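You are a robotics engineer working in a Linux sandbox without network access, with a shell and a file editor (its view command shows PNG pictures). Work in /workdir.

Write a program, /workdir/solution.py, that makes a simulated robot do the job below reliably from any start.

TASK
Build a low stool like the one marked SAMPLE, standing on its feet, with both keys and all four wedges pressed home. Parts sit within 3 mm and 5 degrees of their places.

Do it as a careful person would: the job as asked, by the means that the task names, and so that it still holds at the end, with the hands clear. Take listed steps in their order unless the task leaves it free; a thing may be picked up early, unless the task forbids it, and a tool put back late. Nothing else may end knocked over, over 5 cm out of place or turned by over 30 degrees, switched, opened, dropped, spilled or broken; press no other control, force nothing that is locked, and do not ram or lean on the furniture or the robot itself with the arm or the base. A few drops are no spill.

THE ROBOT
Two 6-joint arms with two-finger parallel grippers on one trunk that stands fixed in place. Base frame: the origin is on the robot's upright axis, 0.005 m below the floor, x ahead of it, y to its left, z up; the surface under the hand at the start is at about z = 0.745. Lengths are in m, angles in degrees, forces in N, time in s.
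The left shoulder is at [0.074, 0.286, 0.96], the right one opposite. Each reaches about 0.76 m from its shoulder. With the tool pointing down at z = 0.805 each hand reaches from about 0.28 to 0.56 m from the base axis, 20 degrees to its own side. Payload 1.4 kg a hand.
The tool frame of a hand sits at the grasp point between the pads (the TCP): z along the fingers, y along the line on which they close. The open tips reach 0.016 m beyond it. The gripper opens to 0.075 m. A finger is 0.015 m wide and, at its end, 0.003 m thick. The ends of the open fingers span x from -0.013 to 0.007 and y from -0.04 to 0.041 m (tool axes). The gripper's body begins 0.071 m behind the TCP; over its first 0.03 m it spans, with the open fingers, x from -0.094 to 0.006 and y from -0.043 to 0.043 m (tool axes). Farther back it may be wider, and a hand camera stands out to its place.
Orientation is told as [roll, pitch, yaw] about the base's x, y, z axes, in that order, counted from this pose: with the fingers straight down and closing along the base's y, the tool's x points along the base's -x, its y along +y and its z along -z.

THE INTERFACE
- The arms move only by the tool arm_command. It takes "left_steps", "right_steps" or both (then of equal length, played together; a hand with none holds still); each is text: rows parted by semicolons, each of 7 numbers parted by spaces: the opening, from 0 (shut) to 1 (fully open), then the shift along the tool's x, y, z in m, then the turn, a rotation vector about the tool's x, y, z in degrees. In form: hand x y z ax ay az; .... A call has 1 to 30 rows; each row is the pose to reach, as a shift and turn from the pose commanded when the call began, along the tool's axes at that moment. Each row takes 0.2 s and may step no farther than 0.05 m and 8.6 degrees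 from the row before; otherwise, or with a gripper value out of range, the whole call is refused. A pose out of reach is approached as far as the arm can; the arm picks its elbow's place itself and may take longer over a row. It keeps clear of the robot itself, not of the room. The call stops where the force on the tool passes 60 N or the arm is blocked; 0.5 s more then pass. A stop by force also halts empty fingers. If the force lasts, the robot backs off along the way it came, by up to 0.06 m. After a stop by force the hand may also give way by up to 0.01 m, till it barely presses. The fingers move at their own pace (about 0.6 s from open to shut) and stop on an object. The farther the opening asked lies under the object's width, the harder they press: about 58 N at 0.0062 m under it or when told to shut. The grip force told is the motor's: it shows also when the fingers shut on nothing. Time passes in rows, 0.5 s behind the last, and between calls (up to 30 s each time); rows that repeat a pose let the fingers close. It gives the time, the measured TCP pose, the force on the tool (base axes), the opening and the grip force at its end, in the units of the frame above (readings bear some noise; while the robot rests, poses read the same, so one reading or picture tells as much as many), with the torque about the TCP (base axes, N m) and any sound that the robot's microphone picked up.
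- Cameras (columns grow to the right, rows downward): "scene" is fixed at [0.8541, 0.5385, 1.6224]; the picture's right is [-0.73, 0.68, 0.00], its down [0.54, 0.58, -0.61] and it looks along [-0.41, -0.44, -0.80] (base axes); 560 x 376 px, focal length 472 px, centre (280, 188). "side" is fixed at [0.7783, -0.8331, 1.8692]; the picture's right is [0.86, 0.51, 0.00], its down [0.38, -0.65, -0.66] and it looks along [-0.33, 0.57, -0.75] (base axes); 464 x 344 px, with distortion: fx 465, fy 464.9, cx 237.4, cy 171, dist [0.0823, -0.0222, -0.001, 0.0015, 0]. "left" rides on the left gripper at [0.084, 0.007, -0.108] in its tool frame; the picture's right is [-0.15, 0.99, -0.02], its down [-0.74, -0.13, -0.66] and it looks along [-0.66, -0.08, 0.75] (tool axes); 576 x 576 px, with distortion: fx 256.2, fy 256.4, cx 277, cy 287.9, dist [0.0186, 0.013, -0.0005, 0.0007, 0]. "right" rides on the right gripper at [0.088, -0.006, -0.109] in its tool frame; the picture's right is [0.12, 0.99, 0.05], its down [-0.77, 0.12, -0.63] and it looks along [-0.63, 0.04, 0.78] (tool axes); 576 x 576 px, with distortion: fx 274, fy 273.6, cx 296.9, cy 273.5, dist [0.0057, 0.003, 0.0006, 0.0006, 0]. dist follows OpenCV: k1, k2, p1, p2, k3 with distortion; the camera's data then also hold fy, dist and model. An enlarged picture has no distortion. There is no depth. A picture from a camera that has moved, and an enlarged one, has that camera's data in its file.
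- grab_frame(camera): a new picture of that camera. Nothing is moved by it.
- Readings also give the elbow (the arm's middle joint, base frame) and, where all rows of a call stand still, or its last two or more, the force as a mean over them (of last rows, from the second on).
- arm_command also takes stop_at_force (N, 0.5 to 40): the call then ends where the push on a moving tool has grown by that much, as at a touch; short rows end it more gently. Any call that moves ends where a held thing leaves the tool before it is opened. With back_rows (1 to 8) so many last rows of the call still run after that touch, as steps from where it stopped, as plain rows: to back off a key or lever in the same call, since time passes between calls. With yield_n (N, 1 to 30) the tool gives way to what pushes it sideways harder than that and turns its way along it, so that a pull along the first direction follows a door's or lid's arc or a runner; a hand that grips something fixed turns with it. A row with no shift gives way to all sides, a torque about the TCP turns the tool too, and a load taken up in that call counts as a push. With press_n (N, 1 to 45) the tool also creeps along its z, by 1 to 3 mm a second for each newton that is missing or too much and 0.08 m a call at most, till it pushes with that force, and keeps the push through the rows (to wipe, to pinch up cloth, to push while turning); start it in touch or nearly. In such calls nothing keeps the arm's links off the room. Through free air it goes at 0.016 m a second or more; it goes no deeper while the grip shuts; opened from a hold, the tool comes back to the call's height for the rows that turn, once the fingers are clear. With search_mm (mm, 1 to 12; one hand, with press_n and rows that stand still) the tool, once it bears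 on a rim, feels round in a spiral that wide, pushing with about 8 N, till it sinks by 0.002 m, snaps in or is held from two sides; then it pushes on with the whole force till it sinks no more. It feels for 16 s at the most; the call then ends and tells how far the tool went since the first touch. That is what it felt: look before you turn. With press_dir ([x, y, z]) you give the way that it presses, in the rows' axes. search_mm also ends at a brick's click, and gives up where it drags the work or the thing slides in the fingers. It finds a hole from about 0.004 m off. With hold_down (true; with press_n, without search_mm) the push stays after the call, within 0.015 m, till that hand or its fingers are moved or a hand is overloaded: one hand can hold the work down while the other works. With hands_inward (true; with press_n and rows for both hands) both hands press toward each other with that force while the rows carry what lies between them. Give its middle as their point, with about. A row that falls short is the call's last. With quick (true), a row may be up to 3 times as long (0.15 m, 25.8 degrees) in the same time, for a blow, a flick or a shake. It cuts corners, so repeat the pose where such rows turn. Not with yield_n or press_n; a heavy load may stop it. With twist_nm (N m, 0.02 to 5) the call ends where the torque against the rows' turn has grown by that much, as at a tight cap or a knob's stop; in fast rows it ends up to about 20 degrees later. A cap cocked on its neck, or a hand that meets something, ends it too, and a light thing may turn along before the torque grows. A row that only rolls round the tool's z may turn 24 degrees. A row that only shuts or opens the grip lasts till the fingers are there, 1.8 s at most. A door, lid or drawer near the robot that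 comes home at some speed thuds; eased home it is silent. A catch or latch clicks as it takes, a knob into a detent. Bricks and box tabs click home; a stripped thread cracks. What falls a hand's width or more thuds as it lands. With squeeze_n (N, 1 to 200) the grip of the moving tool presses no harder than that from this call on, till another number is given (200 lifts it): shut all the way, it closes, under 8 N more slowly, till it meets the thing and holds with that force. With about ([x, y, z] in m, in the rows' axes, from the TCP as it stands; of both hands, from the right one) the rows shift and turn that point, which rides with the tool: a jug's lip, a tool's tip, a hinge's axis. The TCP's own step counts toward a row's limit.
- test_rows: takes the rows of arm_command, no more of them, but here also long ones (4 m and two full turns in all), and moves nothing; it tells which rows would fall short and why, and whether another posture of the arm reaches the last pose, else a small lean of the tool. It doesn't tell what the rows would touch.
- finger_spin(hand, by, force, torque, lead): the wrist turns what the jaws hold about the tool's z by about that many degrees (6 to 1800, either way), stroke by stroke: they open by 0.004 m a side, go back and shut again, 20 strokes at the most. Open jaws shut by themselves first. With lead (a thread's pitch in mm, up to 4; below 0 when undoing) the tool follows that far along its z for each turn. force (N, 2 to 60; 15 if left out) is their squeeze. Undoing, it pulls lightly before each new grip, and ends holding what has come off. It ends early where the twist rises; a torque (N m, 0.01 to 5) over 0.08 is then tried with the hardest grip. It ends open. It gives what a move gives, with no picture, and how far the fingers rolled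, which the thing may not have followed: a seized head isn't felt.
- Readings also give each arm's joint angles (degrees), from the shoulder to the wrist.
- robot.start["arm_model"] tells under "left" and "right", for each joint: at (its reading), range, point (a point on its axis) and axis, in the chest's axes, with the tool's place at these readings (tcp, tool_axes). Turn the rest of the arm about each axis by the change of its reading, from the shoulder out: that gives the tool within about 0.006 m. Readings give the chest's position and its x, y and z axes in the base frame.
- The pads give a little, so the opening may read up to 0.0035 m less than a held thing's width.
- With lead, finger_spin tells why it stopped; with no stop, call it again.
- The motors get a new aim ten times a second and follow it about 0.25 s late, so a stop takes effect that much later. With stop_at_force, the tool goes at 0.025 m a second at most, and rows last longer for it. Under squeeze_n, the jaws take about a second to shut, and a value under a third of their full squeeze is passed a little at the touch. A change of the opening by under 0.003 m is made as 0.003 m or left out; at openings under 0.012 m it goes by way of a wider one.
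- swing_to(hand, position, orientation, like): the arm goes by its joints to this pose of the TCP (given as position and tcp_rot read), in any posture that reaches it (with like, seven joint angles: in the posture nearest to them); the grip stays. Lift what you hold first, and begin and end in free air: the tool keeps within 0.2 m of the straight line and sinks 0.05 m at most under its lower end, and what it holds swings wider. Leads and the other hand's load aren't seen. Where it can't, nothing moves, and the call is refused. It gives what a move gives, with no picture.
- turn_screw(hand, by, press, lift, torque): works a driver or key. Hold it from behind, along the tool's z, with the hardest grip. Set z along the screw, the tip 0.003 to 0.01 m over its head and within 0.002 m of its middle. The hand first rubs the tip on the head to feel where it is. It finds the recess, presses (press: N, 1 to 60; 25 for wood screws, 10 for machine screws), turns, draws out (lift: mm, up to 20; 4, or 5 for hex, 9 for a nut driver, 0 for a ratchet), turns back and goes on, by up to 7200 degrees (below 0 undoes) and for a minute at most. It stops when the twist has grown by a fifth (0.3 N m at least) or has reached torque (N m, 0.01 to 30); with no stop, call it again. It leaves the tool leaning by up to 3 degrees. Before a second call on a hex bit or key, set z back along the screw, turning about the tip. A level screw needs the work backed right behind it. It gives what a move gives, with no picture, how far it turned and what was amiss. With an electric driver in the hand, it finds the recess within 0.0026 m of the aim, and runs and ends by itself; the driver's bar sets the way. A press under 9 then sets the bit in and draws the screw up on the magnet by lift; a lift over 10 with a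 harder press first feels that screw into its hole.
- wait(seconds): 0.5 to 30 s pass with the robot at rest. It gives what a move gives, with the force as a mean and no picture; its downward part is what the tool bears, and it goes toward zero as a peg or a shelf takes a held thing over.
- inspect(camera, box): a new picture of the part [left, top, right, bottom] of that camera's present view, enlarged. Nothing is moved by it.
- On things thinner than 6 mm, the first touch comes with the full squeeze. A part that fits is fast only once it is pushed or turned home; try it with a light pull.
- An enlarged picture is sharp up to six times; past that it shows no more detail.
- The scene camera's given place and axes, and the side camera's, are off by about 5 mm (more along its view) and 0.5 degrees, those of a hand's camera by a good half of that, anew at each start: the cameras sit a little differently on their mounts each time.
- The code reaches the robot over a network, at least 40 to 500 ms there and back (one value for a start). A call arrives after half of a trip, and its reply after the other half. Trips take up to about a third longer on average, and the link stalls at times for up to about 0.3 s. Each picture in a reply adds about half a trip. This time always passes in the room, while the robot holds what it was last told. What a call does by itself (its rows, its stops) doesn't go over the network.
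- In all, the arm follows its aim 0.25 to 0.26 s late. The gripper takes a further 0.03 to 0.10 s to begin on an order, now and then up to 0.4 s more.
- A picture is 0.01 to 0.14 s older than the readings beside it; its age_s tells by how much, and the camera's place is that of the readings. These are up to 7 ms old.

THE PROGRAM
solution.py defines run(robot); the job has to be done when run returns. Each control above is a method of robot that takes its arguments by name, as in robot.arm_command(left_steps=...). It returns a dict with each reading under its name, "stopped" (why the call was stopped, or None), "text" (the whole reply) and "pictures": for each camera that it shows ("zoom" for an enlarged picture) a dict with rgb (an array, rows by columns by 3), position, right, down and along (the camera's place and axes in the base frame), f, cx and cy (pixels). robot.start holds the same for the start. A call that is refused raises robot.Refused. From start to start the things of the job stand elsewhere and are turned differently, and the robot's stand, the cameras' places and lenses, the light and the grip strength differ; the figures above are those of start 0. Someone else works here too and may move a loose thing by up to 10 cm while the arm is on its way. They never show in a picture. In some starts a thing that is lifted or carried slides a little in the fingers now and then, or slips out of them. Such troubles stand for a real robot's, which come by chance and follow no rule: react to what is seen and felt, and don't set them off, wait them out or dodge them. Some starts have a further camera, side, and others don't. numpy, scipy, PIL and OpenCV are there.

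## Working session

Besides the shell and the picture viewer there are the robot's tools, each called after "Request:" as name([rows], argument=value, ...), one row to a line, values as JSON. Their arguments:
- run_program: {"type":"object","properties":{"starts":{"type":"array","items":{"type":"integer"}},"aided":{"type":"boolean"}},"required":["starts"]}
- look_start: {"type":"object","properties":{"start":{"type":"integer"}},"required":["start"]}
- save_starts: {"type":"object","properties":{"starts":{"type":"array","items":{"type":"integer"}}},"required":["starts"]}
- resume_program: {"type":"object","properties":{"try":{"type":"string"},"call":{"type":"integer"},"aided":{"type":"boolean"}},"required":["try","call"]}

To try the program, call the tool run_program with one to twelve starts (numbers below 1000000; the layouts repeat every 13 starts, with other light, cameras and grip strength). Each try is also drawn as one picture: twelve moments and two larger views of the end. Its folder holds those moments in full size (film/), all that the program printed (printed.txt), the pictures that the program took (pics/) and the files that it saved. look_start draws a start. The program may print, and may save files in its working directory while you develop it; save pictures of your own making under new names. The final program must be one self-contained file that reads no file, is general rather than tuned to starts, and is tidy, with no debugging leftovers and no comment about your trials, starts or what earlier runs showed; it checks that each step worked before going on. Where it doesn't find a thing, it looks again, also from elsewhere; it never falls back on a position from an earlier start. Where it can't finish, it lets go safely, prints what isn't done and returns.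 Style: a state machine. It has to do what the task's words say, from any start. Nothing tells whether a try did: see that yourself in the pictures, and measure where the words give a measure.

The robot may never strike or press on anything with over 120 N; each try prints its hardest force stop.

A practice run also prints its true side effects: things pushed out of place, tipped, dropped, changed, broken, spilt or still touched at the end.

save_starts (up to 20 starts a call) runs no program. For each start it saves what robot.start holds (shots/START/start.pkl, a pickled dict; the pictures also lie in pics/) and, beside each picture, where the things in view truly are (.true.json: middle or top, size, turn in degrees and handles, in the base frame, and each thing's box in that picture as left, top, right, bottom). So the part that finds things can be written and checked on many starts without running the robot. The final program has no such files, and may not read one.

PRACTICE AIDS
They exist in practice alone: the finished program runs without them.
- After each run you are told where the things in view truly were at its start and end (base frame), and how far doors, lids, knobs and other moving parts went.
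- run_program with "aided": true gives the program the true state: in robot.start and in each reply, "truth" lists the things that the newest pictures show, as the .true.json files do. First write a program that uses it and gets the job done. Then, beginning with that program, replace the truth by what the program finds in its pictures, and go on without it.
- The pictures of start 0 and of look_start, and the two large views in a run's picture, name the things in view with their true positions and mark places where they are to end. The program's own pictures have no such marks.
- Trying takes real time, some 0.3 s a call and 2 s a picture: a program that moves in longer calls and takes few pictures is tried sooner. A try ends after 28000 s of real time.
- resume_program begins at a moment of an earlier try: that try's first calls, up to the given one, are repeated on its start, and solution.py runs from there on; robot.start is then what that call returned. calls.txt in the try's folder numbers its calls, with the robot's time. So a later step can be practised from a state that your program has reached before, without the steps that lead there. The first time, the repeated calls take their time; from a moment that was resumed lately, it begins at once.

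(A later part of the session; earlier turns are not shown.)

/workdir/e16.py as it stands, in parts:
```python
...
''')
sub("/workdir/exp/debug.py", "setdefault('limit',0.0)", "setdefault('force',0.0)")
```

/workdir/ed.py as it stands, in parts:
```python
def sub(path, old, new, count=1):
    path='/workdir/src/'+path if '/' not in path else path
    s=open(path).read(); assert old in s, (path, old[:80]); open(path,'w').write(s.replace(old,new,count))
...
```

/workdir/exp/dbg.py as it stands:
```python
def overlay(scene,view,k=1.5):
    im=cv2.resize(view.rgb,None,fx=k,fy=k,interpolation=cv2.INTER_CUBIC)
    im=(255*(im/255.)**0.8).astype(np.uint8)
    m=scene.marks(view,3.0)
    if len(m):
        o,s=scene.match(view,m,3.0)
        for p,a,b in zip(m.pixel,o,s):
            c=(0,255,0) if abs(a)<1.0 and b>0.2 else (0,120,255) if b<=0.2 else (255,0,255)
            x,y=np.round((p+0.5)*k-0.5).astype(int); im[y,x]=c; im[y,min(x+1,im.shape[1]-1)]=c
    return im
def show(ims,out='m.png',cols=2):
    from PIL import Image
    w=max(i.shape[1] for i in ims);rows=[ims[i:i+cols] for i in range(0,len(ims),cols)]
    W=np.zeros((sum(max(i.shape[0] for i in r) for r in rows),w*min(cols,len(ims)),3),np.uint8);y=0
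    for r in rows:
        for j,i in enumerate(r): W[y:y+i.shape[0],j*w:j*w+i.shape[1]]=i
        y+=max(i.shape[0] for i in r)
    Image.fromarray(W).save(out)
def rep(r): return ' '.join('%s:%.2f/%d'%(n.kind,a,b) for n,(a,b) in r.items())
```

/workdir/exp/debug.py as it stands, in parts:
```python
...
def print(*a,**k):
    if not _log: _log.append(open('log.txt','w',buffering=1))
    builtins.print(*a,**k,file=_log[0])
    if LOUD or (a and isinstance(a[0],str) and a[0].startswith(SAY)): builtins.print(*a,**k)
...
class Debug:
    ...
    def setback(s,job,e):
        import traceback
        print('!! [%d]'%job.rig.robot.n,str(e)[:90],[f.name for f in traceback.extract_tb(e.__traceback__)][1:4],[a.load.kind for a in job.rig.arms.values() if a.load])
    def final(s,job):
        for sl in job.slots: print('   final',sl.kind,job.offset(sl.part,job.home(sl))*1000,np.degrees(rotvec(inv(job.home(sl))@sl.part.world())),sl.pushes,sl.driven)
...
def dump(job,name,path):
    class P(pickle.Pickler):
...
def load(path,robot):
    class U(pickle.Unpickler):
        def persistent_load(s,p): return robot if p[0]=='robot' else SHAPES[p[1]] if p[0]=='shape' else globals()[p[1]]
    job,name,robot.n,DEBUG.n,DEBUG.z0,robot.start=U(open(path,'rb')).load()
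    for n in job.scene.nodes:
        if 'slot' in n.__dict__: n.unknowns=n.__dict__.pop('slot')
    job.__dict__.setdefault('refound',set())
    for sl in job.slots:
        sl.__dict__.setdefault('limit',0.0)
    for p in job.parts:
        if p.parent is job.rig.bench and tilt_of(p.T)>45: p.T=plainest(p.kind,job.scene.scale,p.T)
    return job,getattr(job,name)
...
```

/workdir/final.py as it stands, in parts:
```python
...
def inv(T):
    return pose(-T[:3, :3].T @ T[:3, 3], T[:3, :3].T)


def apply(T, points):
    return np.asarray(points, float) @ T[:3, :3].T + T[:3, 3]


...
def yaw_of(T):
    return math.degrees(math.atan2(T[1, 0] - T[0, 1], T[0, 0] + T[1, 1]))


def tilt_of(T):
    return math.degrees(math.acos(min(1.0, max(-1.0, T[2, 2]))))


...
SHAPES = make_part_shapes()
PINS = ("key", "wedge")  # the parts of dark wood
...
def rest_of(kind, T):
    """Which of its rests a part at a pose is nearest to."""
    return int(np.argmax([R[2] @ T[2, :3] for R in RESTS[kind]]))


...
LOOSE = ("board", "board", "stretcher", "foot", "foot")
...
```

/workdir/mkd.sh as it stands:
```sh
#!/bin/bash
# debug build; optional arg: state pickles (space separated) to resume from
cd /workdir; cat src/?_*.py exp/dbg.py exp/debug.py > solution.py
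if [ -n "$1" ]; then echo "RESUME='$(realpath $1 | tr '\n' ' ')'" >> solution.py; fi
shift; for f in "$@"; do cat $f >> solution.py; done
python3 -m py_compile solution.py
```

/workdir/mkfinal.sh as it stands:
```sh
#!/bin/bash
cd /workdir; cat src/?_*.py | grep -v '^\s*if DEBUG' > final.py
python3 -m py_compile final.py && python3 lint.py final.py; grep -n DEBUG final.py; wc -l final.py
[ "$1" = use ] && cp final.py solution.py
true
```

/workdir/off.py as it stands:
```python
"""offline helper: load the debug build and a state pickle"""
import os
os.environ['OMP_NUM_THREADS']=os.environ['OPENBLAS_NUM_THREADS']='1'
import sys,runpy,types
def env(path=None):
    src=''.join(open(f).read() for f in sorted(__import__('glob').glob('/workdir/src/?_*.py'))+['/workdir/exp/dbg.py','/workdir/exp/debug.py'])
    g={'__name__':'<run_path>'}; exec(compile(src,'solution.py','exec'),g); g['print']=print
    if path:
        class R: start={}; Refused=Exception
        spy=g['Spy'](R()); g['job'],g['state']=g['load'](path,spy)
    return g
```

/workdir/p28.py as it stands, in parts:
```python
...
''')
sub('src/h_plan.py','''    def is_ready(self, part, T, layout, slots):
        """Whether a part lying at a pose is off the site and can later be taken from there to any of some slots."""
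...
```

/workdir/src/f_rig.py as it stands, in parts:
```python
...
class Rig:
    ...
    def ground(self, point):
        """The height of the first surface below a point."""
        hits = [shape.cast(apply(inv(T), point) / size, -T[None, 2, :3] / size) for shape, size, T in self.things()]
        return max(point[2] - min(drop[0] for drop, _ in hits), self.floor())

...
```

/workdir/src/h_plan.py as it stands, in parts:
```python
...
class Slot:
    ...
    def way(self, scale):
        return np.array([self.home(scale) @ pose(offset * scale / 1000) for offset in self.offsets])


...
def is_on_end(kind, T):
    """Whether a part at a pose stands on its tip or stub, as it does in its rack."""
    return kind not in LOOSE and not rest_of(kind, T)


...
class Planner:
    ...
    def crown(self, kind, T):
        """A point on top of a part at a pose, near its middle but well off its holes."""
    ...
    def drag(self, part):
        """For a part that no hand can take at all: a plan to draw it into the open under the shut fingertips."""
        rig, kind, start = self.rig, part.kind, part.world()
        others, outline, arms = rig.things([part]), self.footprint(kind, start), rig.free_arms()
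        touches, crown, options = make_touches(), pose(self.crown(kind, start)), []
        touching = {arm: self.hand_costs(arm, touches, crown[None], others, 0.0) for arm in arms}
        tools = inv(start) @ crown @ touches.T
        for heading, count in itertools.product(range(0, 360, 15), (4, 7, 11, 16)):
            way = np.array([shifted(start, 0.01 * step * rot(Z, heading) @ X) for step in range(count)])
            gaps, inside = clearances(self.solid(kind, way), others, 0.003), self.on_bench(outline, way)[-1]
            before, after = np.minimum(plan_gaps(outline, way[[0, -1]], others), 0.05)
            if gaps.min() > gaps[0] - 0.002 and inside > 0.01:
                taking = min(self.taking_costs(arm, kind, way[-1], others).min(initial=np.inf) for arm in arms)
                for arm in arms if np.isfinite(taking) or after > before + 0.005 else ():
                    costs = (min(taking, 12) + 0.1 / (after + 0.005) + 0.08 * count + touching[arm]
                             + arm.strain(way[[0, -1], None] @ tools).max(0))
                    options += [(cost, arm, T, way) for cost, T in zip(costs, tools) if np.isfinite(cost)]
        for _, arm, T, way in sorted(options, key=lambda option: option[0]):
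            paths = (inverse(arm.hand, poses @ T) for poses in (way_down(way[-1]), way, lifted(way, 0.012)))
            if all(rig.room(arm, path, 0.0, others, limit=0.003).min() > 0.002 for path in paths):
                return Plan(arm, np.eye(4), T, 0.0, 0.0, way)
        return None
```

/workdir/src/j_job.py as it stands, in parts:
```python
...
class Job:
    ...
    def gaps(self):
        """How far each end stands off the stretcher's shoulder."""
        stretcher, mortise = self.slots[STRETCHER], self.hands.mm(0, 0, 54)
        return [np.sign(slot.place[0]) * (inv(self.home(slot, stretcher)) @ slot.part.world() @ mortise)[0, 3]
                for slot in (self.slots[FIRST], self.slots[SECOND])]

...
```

Request:
resume_program(try="095_start206", call=749, aided=true)

```text
start 206: the program ran to its end; ended at 1493 s after 178 calls; force stops 0; side effects: none; picture: runs/098_start206/film.png
truly, at the start (base frame, m): stool stretcher middle [0.477, -0.211, 0.766], turned 86.0 degrees; stool end middle [0.511, -0.432, 0.82], turned -99.0 degrees; stool foot middle [0.599, -0.16, 0.757], turned -30.0 degrees; seat board middle [0.527, 0.081, 0.754], turned -23.0 degrees; tusk key middle [0.377, -0.44, 0.78], turned -99.0 degrees; stool end middle [0.499, -0.508, 0.82], turned -99.0 degrees; stool foot middle [0.63, 0.293, 0.757], turned -147.0 degrees; seat board middle [0.537, 0.191, 0.754], turned -14.0 degrees; tusk key middle [0.368, -0.498, 0.78], turned -99.0 degrees; tenon wedge middle [0.331, -0.387, 0.77], turned -99.0 degrees; tenon wedge middle [0.324, -0.433, 0.77], turned -99.0 degrees; tenon wedge middle [0.317, -0.479, 0.77], turned -99.0 degrees; tenon wedge middle [0.31, -0.525, 0.77], turned -99.0 degrees
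truly, at the end (base frame, m): stool stretcher middle [0.399, -0.165, 0.82], turned 80.0 degrees; stool end middle [0.415, -0.075, 0.822], turned -100.0 degrees; stool foot middle [0.415, -0.075, 0.757], turned -100.0 degrees; seat board middle [0.431, -0.171, 0.883], turned -100.0 degrees; stool end middle [0.382, -0.255, 0.822], turned 80.0 degrees; stool foot middle [0.382, -0.255, 0.757], turned -100.0 degrees; seat board middle [0.367, -0.16, 0.883], turned -100.0 degrees; tenon wedge middle [0.375, -0.108, 0.894], turned -100.0 degrees; tenon wedge middle [0.324, -0.433, 0.77], turned -99.0 degrees; tenon wedge middle [0.317, -0.479, 0.77], turned -99.0 degrees; tenon wedge middle [0.31, -0.525, 0.77], turned -99.0 degrees
!! lost wedge [754]
!! [762] 'Job' object has no attribute 'searched' ['search'] []
!! [772] 'Job' object has no attribute 'searched' ['search'] []
!! [782] 'Job' object has no attribute 'searched' ['search'] []
!! [792] 'Job' object has no attribute 'searched' ['search'] []
!! [802] 'Job' object has no attribute 'searched' ['search'] []
!! [812] 'Job' object has no attribute 'searched' ['search'] []
!! [822] 'Job' object has no attribute 'searched' ['search'] []
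!! [832] 'Job' object has no attribute 'searched' ['search'] []
!! [842] 'Job' object has no attribute 'searched' ['search'] []
!! [852] 'Job' object has no attribute 'searched' ['search'] []
!! [862] 'Job' object has no attribute 'searched' ['search'] []
!! [872] 'Job' object has no attribute 'searched' ['search'] []
!! [882] 'Job' object has no attribute 'searched' ['search'] []
!! [892] 'Job' object has no attribute 'searched' ['search'] []
!! [903] 'Job' object has no attribute 'searched' ['search'] []
!! [913] 'Job' object has no attribute 'searched' ['search'] []
!! [923] 'Job' object has no attribute 'searched' ['search'] []
Not done; not found: wedge; not built in: wedge, wedge, wedge, wedge.
```

Request:
resume_program(try="095_start208", call=1022, aided=true)

```text
start 208: the program ran to its end; ended at 1678 s after 177 calls; force stops 0; side effects: none; picture: runs/099_start208/film.png
truly, at the start (base frame, m): stool stretcher middle [0.498, -0.254, 0.767], turned 179.0 degrees; stool end middle [0.473, -0.36, 0.822], turned -96.0 degrees; stool foot middle [0.365, 0.092, 0.757], turned -157.0 degrees; seat board middle [0.44, -0.082, 0.754], turned 40.0 degrees; tusk key middle [0.341, -0.376, 0.78], turned -96.0 degrees; stool end middle [0.465, -0.439, 0.822], turned -96.0 degrees; stool foot middle [0.546, 0.133, 0.757], turned 173.0 degrees; seat board middle [0.358, 0.399, 0.754], turned 81.0 degrees; tusk key middle [0.334, -0.435, 0.78], turned -96.0 degrees; tenon wedge middle [0.291, -0.324, 0.771], turned -96.0 degrees; tenon wedge middle [0.286, -0.371, 0.771], turned -96.0 degrees; tenon wedge middle [0.281, -0.418, 0.771], turned -96.0 degrees; tenon wedge middle [0.276, -0.466, 0.771], turned -96.0 degrees
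truly, at the end (base frame, m): stool stretcher middle [0.365, -0.089, 0.822], turned -89.0 degrees; stool end middle [0.364, 0.005, 0.824], turned -89.0 degrees; stool foot middle [0.363, 0.005, 0.757], turned -89.0 degrees; seat board middle [0.399, -0.088, 0.886], turned 91.0 degrees; stool end middle [0.367, -0.183, 0.824], turned 91.0 degrees; stool foot middle [0.367, -0.183, 0.757], turned -89.0 degrees; seat board middle [0.332, -0.09, 0.886], turned -89.0 degrees; tusk key middle [0.368, -0.199, 0.835], turned 91.0 degrees; tenon wedge middle [0.33, 0.004, 0.899], turned -89.0 degrees; tenon wedge middle [0.397, 0.006, 0.899], turned -89.0 degrees; tenon wedge middle [0.334, -0.192, 0.905], turned -86.0 degrees; tenon wedge middle [0.276, -0.466, 0.771], turned -96.0 degrees
!! lost wedge [1027]
!! [1035] 'Job' object has no attribute 'searched' ['search'] []
!! [1045] 'Job' object has no attribute 'searched' ['search'] []
!! [1055] 'Job' object has no attribute 'searched' ['search'] []
!! [1065] 'Job' object has no attribute 'searched' ['search'] []
!! [1075] 'Job' object has no attribute 'searched' ['search'] []
!! [1085] 'Job' object has no attribute 'searched' ['search'] []
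!! [1095] 'Job' object has no attribute 'searched' ['search'] []
!! [1105] 'Job' object has no attribute 'searched' ['search'] []
!! [1115] 'Job' object has no attribute 'searched' ['search'] []
!! [1125] 'Job' object has no attribute 'searched' ['search'] []
!! [1135] 'Job' object has no attribute 'searched' ['search'] []
!! [1145] 'Job' object has no attribute 'searched' ['search'] []
!! [1155] 'Job' object has no attribute 'searched' ['search'] []
!! [1165] 'Job' object has no attribute 'searched' ['search'] []
!! [1175] 'Job' object has no attribute 'searched' ['search'] []
!! [1185] 'Job' object has no attribute 'searched' ['search'] []
!! [1195] 'Job' object has no attribute 'searched' ['search'] []
Not done; not found: wedge; not built in: wedge, wedge.
```

```bash
cd /workdir; python3 - <<'E'
s=open('/workdir/exp/debug.py').read()
s=s.replace("    job.__dict__.setdefault('refound',set())\n","    job.__dict__.setdefault('refound',set()); job.__dict__.setdefault('searched',[])\n")
s=s.replace("""        import traceback
        print('!! [%d]'%job""","""        import traceback
        if not isinstance(e,Setback): raise e
        print('!! [%d]'%job""")
open('/workdir/exp/debug.py','w').write(s)
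E
cat exp/stopframe.py; ./mkd.sh "runs/095_start206/state_749.pkl runs/095_start208/state_1022.pkl runs/095_start203/state_103.pkl"
```

```text
_close=Job.close_frame
def close_frame(self):
    print('!! reached close_frame [%d]'%self.rig.robot.n); return None
Job.close_frame=close_frame
```

Request:
resume_program(try="095_start208", call=1022, aided=true)

```text
start 208: the program ran to its end; ended at 1829 s after 227 calls; force stops 0; side effects: none; picture: runs/100_start208/film.png
truly, at the start (base frame, m): stool stretcher middle [0.498, -0.254, 0.767], turned 179.0 degrees; stool end middle [0.473, -0.36, 0.822], turned -96.0 degrees; stool foot middle [0.365, 0.092, 0.757], turned -157.0 degrees; seat board middle [0.44, -0.082, 0.754], turned 40.0 degrees; tusk key middle [0.341, -0.376, 0.78], turned -96.0 degrees; stool end middle [0.465, -0.439, 0.822], turned -96.0 degrees; stool foot middle [0.546, 0.133, 0.757], turned 173.0 degrees; seat board middle [0.358, 0.399, 0.754], turned 81.0 degrees; tusk key middle [0.334, -0.435, 0.78], turned -96.0 degrees; tenon wedge middle [0.291, -0.324, 0.771], turned -96.0 degrees; tenon wedge middle [0.286, -0.371, 0.771], turned -96.0 degrees; tenon wedge middle [0.281, -0.418, 0.771], turned -96.0 degrees; tenon wedge middle [0.276, -0.466, 0.771], turned -96.0 degrees
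truly, at the end (base frame, m): stool stretcher middle [0.37, -0.089, 0.822], turned -86.0 degrees; stool end middle [0.364, 0.005, 0.824], turned -88.0 degrees; stool foot middle [0.363, 0.005, 0.757], turned -88.0 degrees; seat board middle [0.403, -0.088, 0.886], turned 94.0 degrees; tusk key middle [0.363, 0.021, 0.835], turned 94.0 degrees; stool end middle [0.376, -0.183, 0.824], turned 92.0 degrees; stool foot middle [0.375, -0.184, 0.757], turned -88.0 degrees; seat board middle [0.336, -0.09, 0.886], turned -86.0 degrees; tusk key middle [0.377, -0.2, 0.835], turned 94.0 degrees; tenon wedge middle [0.33, 0.003, 0.899], turned -88.0 degrees; tenon wedge middle [0.397, 0.006, 0.899], turned -88.0 degrees; tenon wedge middle [0.409, -0.181, 0.899], turned 93.0 degrees; tenon wedge middle [0.342, -0.184, 0.899], turned -88.0 degrees
!! lost wedge [1027]
!! found wedge moved 24 turned 91 up [-100.    -0.    -0.2] low 150 [1050]
!!  dragged [-86.6 -50.    0. ] [1.7 1.6 0.8] [-7.6 -2.9 -1. ]
!! lost wedge [1065]
!! found wedge moved 93 turned 90 up [   0.5 -100.    -2.9] low 150 [1091]
Done: the stool is built.
```

```bash
cd /workdir; cat > p31.py <<'E'
from ed import *
sub('src/h_plan.py','''    return kind not in LOOSE and not rest_of(kind, T)''','''    return kind not in LOOSE and tilt_of(T) < 45''')
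sub('src/h_plan.py','''            if gaps.min() > gaps[0] - 0.002 and inside > 0.01:''','''            fall = crown[2, 3] - rig.ground(crown[:3, 3] + (way[-1] - start)[:3, 3])
            if gaps.min() > gaps[0] - 0.002 and inside > 0.01 and (fall < 0.08 or kind not in PINS):''')
E
PYTHONPATH=. python3 p31.py; ./mkd.sh "runs/095_start206/state_749.pkl runs/095_start203/state_103.pkl" exp/stopframe.py
```

```text
(no output)
```

Request:
resume_program(try="095_start206", call=749, aided=true)

```text
start 206: the program ran to its end; ended at 1707 s after 272 calls; force stops 0; side effects: none; picture: runs/101_start206/film.png
truly, at the start (base frame, m): stool stretcher middle [0.477, -0.211, 0.766], turned 86.0 degrees; stool end middle [0.511, -0.432, 0.82], turned -99.0 degrees; stool foot middle [0.599, -0.16, 0.757], turned -30.0 degrees; seat board middle [0.527, 0.081, 0.754], turned -23.0 degrees; tusk key middle [0.377, -0.44, 0.78], turned -99.0 degrees; stool end middle [0.499, -0.508, 0.82], turned -99.0 degrees; stool foot middle [0.63, 0.293, 0.757], turned -147.0 degrees; seat board middle [0.537, 0.191, 0.754], turned -14.0 degrees; tusk key middle [0.368, -0.498, 0.78], turned -99.0 degrees; tenon wedge middle [0.331, -0.387, 0.77], turned -99.0 degrees; tenon wedge middle [0.324, -0.433, 0.77], turned -99.0 degrees; tenon wedge middle [0.317, -0.479, 0.77], turned -99.0 degrees; tenon wedge middle [0.31, -0.525, 0.77], turned -99.0 degrees
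truly, at the end (base frame, m): stool stretcher middle [0.398, -0.165, 0.82], turned 80.0 degrees; stool end middle [0.414, -0.075, 0.822], turned -100.0 degrees; stool foot middle [0.414, -0.074, 0.757], turned -100.0 degrees; seat board middle [0.431, -0.171, 0.883], turned -100.0 degrees; tusk key middle [0.417, -0.058, 0.833], turned -100.0 degrees; stool end middle [0.382, -0.255, 0.822], turned 80.0 degrees; stool foot middle [0.382, -0.255, 0.757], turned -100.0 degrees; seat board middle [0.366, -0.159, 0.883], turned -100.0 degrees; tusk key middle [0.379, -0.271, 0.833], turned 80.0 degrees; tenon wedge middle [0.382, -0.069, 0.896], turned 79.0 degrees; tenon wedge middle [0.447, -0.08, 0.896], turned -101.0 degrees; tenon wedge middle [0.35, -0.25, 0.896], turned -101.0 degrees; tenon wedge middle [0.414, -0.261, 0.896], turned -100.0 degrees
!! lost wedge [754]
!! found wedge moved 7 turned 86 up [-0.2 99.7  7.5] low 147 [779]
Done: the stool is built.
```

Request:
resume_program(try="095_start203", call=103, aided=true)

```text
start 203: the program ran to its end; ended at 452 s after 205 calls; force stops 0; side effects: st end0 is still touched; st end1 is still touched; picture: runs/102_start203/film.png
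truly, at the start (base frame, m): stool stretcher middle [0.503, 0.099, 0.756], turned 1.0 degrees; stool end middle [0.613, -0.252, 0.808], turned -86.0 degrees; stool foot middle [0.543, -0.023, 0.747], turned -147.0 degrees; seat board middle [0.621, 0.527, 0.744], turned -153.0 degrees; tusk key middle [0.484, -0.29, 0.769], turned -86.0 degrees; stool end middle [0.618, -0.327, 0.808], turned -86.0 degrees; stool foot middle [0.437, 0.168, 0.747], turned 99.0 degrees; seat board middle [0.496, 0.314, 0.744], turned -145.0 degrees; tusk key middle [0.488, -0.346, 0.769], turned -86.0 degrees; tenon wedge middle [0.429, -0.25, 0.76], turned -86.0 degrees; tenon wedge middle [0.432, -0.295, 0.76], turned -86.0 degrees; tenon wedge middle [0.435, -0.339, 0.76], turned -86.0 degrees; tenon wedge middle [0.439, -0.384, 0.76], turned -86.0 degrees
truly, at the end (base frame, m): stool stretcher middle [0.439, 0.032, 0.81], turned 90.0 degrees; stool end middle [0.439, 0.122, 0.813], turned 90.0 degrees; stool foot middle [0.439, 0.12, 0.747], turned -90.0 degrees; seat board middle [0.621, 0.527, 0.744], turned -153.0 degrees; tusk key middle [0.484, -0.29, 0.769], turned -86.0 degrees; stool end middle [0.439, -0.092, 0.811], turned -90.0 degrees; stool foot middle [0.439, -0.093, 0.747], turned 90.0 degrees; seat board middle [0.496, 0.314, 0.744], turned -145.0 degrees; tusk key middle [0.488, -0.346, 0.769], turned -86.0 degrees; tenon wedge middle [0.429, -0.25, 0.76], turned -86.0 degrees; tenon wedge middle [0.432, -0.295, 0.76], turned -86.0 degrees; tenon wedge middle [0.435, -0.339, 0.76], turned -86.0 degrees; tenon wedge middle [0.439, -0.384, 0.76], turned -86.0 degrees
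!! lost end [108]
!! found end moved 90 turned 85 up [-97.2  13.1  19.6] low 0 [134]
!! reached close_frame [308]
```

```bash
cd /workdir; cp -r src src_v13; ./mkfinal.sh use; awk 'length>120' final.py; cat first_states.txt; cat tr.py; cat t86.py | head -30
```

```text
3473 final.py
0 runs/059_start52/state_028.pkl
1 runs/059_start40/state_028.pkl
2 runs/059_start54/state_028.pkl
3 runs/059_start55/state_028.pkl
4 runs/059_start56/state_028.pkl
5 runs/059_start44/state_028.pkl
6 runs/059_start58/state_028.pkl
7 runs/047_start33/state_028.pkl
8 runs/046_start8/state_028.pkl
9 runs/047_start35/state_028.pkl
10 runs/047_start36/state_028.pkl
11 runs/047_start37/state_028.pkl
12 runs/059_start51/state_028.pkl
import json,glob,pickle
def truth(s):
    seen={}
    for f in sorted(glob.glob(f'/workdir/shots/{s}/pics/*.true.json')):
        for t in json.load(open(f))['things']:
            seen[(t['name'],tuple(t['centre']))]=t
    return [seen[k] for k in sorted(seen)]
def start(s): return pickle.load(open(f'/workdir/shots/{s}/start.pkl','rb'))
"""site + key poke for each layout"""
import off,sys,time,numpy as np
for line in open('first_states.txt').read().split('\n')[int(sys.argv[1]):13:2]:
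    n,path=line.split()
    import glob
    for path in sorted(glob.glob(path.replace('028','*'))):
        g=off.env(path)
        if g['job'].planner: break
    globals().update({k:v for k,v in g.items() if not k.startswith('__')})
    g['print']=lambda *a,**k:None
    pl=job.planner; sc=job.scene; rig=job.rig; old=pl.site.copy()
    first=off.env(line.split()[1])['job']
    for a,b in zip(job.parts,first.parts):
        if a.kind in LOOSE: a.parent,a.T=rig.bench,b.T
    for s in job.slots: s.part=None
    t=time.time(); site=pl.choose_site()
    if site is None: print(n,'NO SITE'); continue
    out=[]
    for slot in job.slots[KEYS]:
        head=apply(site@slot.home(sc.scale),SHAPES['key'].high*Z*sc.scale)
        way=np.array([pose(head+h*Z,site[:3,:3]) for h in (0.043,0.023,0)])
        p=pl.approach(make_pokes('key'),way,pl.built(slot,site)+rig.things(job.parts))
        out.append('%s close %s tilt %d leeway %.0f'%(p.arm.hand,'xyz'[np.abs(p.grasp[:3,1]).argmax()],round(math.degrees(math.asin(-p.grasp[2,0]))),p.arm.leeway(way@p.grasp).min()))
    print(n,'site',(site[:2,3]*1000).round(),round(yaw_of(site)),'old',(old[:2,3]*1000).round(),round(yaw_of(old)),out,'%.0fs'%(time.time()-t),flush=True)
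```

```bash
cd /workdir; cat > t93.py <<'E'
"""layouts in the bench frame"""
import off,sys,time,glob,pickle,numpy as np,cv2
L=[]; tiles=[]
for line in open('first_states.txt').read().split('\n')[:13]:
    n,path=line.split()
    g=off.env(path); globals().update({k:v for k,v in g.items() if not k.startswith('__')})
    f=job.finder; F=f.key_rack.T
    items=[(p.kind,inv(F)@p.T) for p in job.parts if p.kind in LOOSE]+[('sample',inv(F)@f.sample.T),('end rack',inv(F)@f.end_rack.T)]
    L.append((F,job.scene.scale,items))
    R=inv(F)
    print(n,'robot in rack frame',(R[:2,3]*1000).round(),'yaw %.0f'%yaw_of(R),'s %.3f'%job.scene.scale,' '.join('%s(%.0f,%.0f,%.0f)'%(k[:2],*(T[:2,3]*1000),yaw_of(T)%180) for k,T in items))
    im=np.full((330,440,3),255,np.uint8)
    def px(P): return np.int32(np.c_[(P[:,0]+1.05)*333,330-(P[:,1]+0.2)*333])
    for k,T in items+[('key rack',np.eye(4))]:
        cv2.fillConvexPoly(im,cv2.convexHull(px(apply(T,SHAPES[k].corners*job.scene.scale))),dict(board=(0,150,255),foot=(0,0,200),stretcher=(0,150,0)).get(k,(120,120,120)))
    for s in (1,-1): cv2.circle(im,tuple(px(apply(R,np.array([[0.06,0.3*s,0]])))[0].tolist()),int(0.6*333),(255,0,0))
    cv2.putText(im,n,(5,20),0,0.7,(0,0,0),2); cv2.rectangle(im,(0,0),(439,329),(0,0,0)); tiles.append(im)
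pickle.dump(L,open('layouts.pkl','wb'))
tiles+=[0*tiles[0]]*3
cv2.imwrite('m.png',np.vstack([np.hstack(tiles[i:i+4]) for i in range(0,16,4)]))
E
python3 t93.py
```

```text
0 robot in rack frame [-362. -351.] yaw 96 s 0.988 bo(-327,95,136) bo(-797,-38,177) st(-163,170,95) fo(-552,177,89) fo(-492,2,119) sa(-437,438,85) en(-15,157,0)
1 robot in rack frame [-369. -416.] yaw 95 s 0.944 bo(-667,146,80) bo(-562,106,99) st(-153,111,89) fo(-408,174,44) fo(-846,172,14) sa(-424,357,143) en(-15,157,0)
2 robot in rack frame [-228. -447.] yaw 83 s 0.930 bo(-717,110,95) bo(-568,129,118) st(-293,170,163) fo(-231,34,92) fo(-833,16,152) sa(-405,459,7) en(-15,158,0)
3 robot in rack frame [-225. -339.] yaw 94 s 0.956 bo(-686,73,87) bo(-588,80,90) st(-301,103,123) fo(-771,138,159) fo(-457,193,137) sa(-433,423,163) en(-15,157,0)
4 robot in rack frame [-277. -444.] yaw 77 s 0.949 bo(-670,95,103) bo(-342,99,77) st(-165,176,95) fo(-770,83,41) fo(-519,60,77) sa(-398,468,5) en(-15,158,180)
5 robot in rack frame [-327. -370.] yaw 97 s 0.943 bo(-676,133,94) bo(-598,59,93) st(-269,78,80) fo(-769,-52,81) fo(-427,83,174) sa(-343,457,151) en(-15,158,180)
6 robot in rack frame [-403. -357.] yaw 102 s 0.965 bo(-511,102,94) bo(-637,176,90) st(-167,157,85) fo(-308,168,118) fo(-818,100,102) sa(-401,355,120) en(-15,157,0)
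7 robot in rack frame [-520. -405.] yaw 75 s 0.992 bo(-675,128,102) bo(-579,80,94) st(-285,-35,175) fo(-849,17,22) fo(-333,157,118) sa(-351,388,128) en(-15,157,0)
8 robot in rack frame [-346. -436.] yaw 86 s 0.937 bo(-829,219,113) bo(-625,79,121) st(-411,72,87) fo(-484,11,5) fo(-286,103,119) sa(-398,488,90) en(-15,158,180)
9 robot in rack frame [-353. -441.] yaw 86 s 0.941 bo(-559,87,99) bo(-657,84,86) st(-264,53,180) fo(-762,106,177) fo(-364,193,175) sa(-396,463,171) en(-15,158,0)
10 robot in rack frame [-287. -423.] yaw 83 s 0.941 bo(-494,43,114) bo(-668,177,108) st(-162,245,85) fo(-825,189,64) fo(-307,72,0) sa(-361,466,115) en(-15,158,0)
11 robot in rack frame [-397. -414.] yaw 99 s 0.966 bo(-672,86,85) bo(-561,93,76) st(-266,89,5) fo(-336,202,69) fo(-787,162,132) sa(-404,474,154) en(-15,157,0)
12 robot in rack frame [-271. -452.] yaw 93 s 0.969 bo(-536,70,83) bo(-658,77,90) st(-282,15,11) fo(-784,93,12) fo(-382,125,153) sa(-379,386,170) en(-15,157,0)
```

View /workdir/m.png

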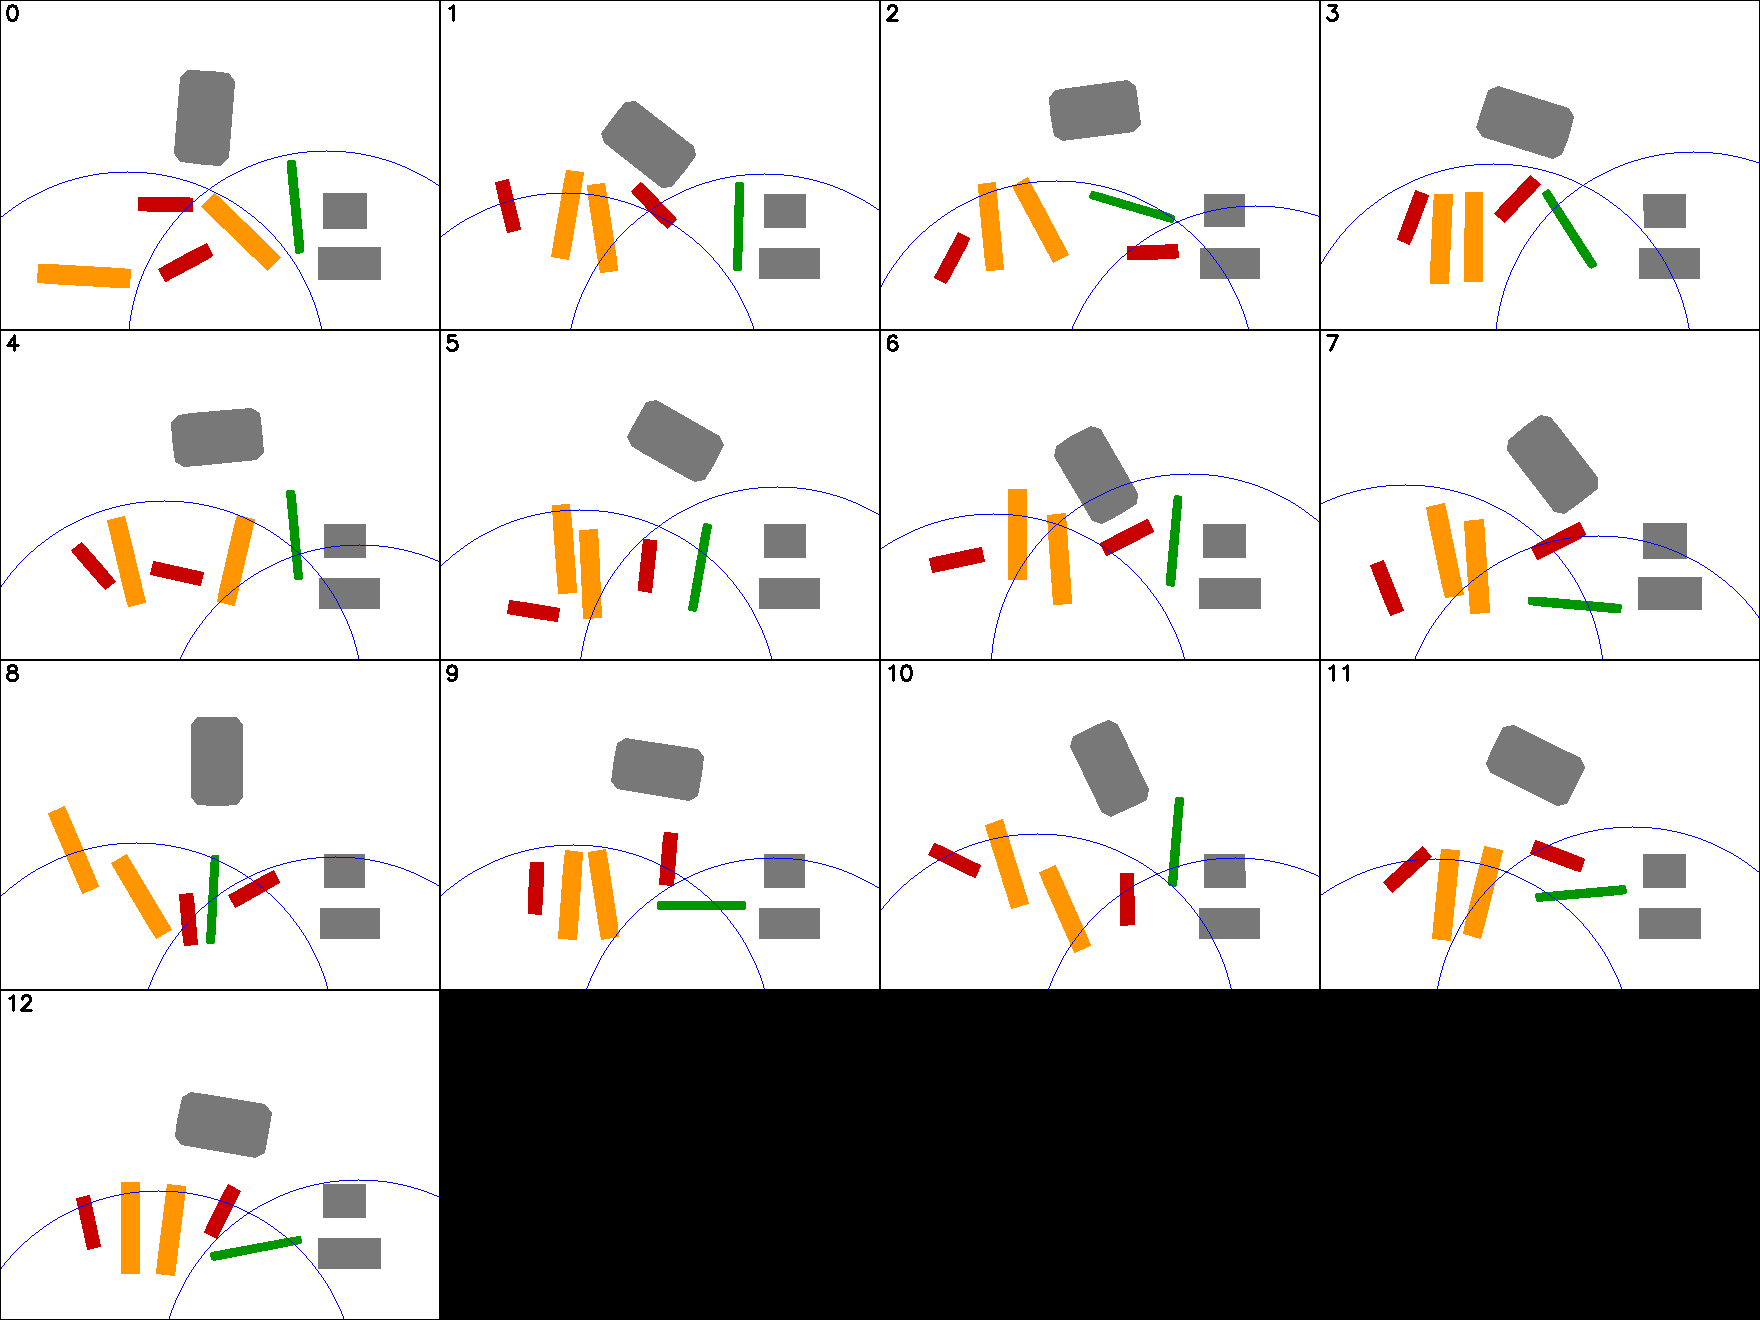

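```bash
cd /workdir && ./mkfinal.sh use && wc -l solution.py && diff -r src src_v13 && echo same; ls; grep -n "DEBUG\|truth" solution.py | head
```

```text
3473 final.py
3473 solution.py
same
D.json
__pycache__
a.pkl
a.txt
all_scene.png
b.pkl
b.txt
c.pkl
cases.txt
cp.py
e1.py
e10.py
e11.py
e12.py
e13.py
e14.py
e15.py
e16.py
e17.py
e18.py
e2.py
e3.py
e4.py
e5.py
e6.py
e7.py
e8.py
e9.py
ed.py
errs.py
exp
fin.py
final.py
first_states.txt
fitdims.py
k0.py
kf.py
ks.py
layouts.pkl
lint.py
looks.py
m.png
m2.png
mk.sh
mkd.sh
mkfinal.sh
mkx.sh
mont.py
o1.txt
o2.txt
o52.txt
o54.txt
off.py
p1.py
p10.py
p11.py
p12.py
p13.py
p14.py
p2.py
p20.py
p21.py
p22.py
p23.py
p24.py
p25.py
p26.py
p27.py
p28.py
p29.py
p3.py
p30.py
p31.py
p4.py
p5.py
p6.py
p7.py
p8.py
p9.py
patch.py
pics
replay.py
runs
shots
solution.py
src
src_v1
src_v10
src_v11
src_v12
src_v13
src_v2
src_v3
src_v4
src_v5
src_v6
src_v7
src_v8
src_v9
start0
t1.py
t10.py
t11.py
t12.py
t13.py
t14.py
t15.py
t16.py
t17.py
t18.py
t2.py
t20.py
t21.py
t22.py
t23.py
t24.py
t25.py
t26.py
t27.py
t28.py
t3.py
t30.py
t31.py
t4.py
t40.py
t41.py
t42.py
t43.py
t44.py
t5.py
t50.py
t51.py
t52.py
t53.py
t6.py
t60.py
t61.py
t62.py
t63.py
t64.py
t65.py
t66.py
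t67.py
t7.py
t70.py
t71.py
t8.py
t80.py
t81.py
t82.py
t83.py
t84.py
t85.py
t86.py
t87.py
t9.py
t90.py
t91.py
t92.py
t93.py
tr.py
which.txt
wrap.txt
```

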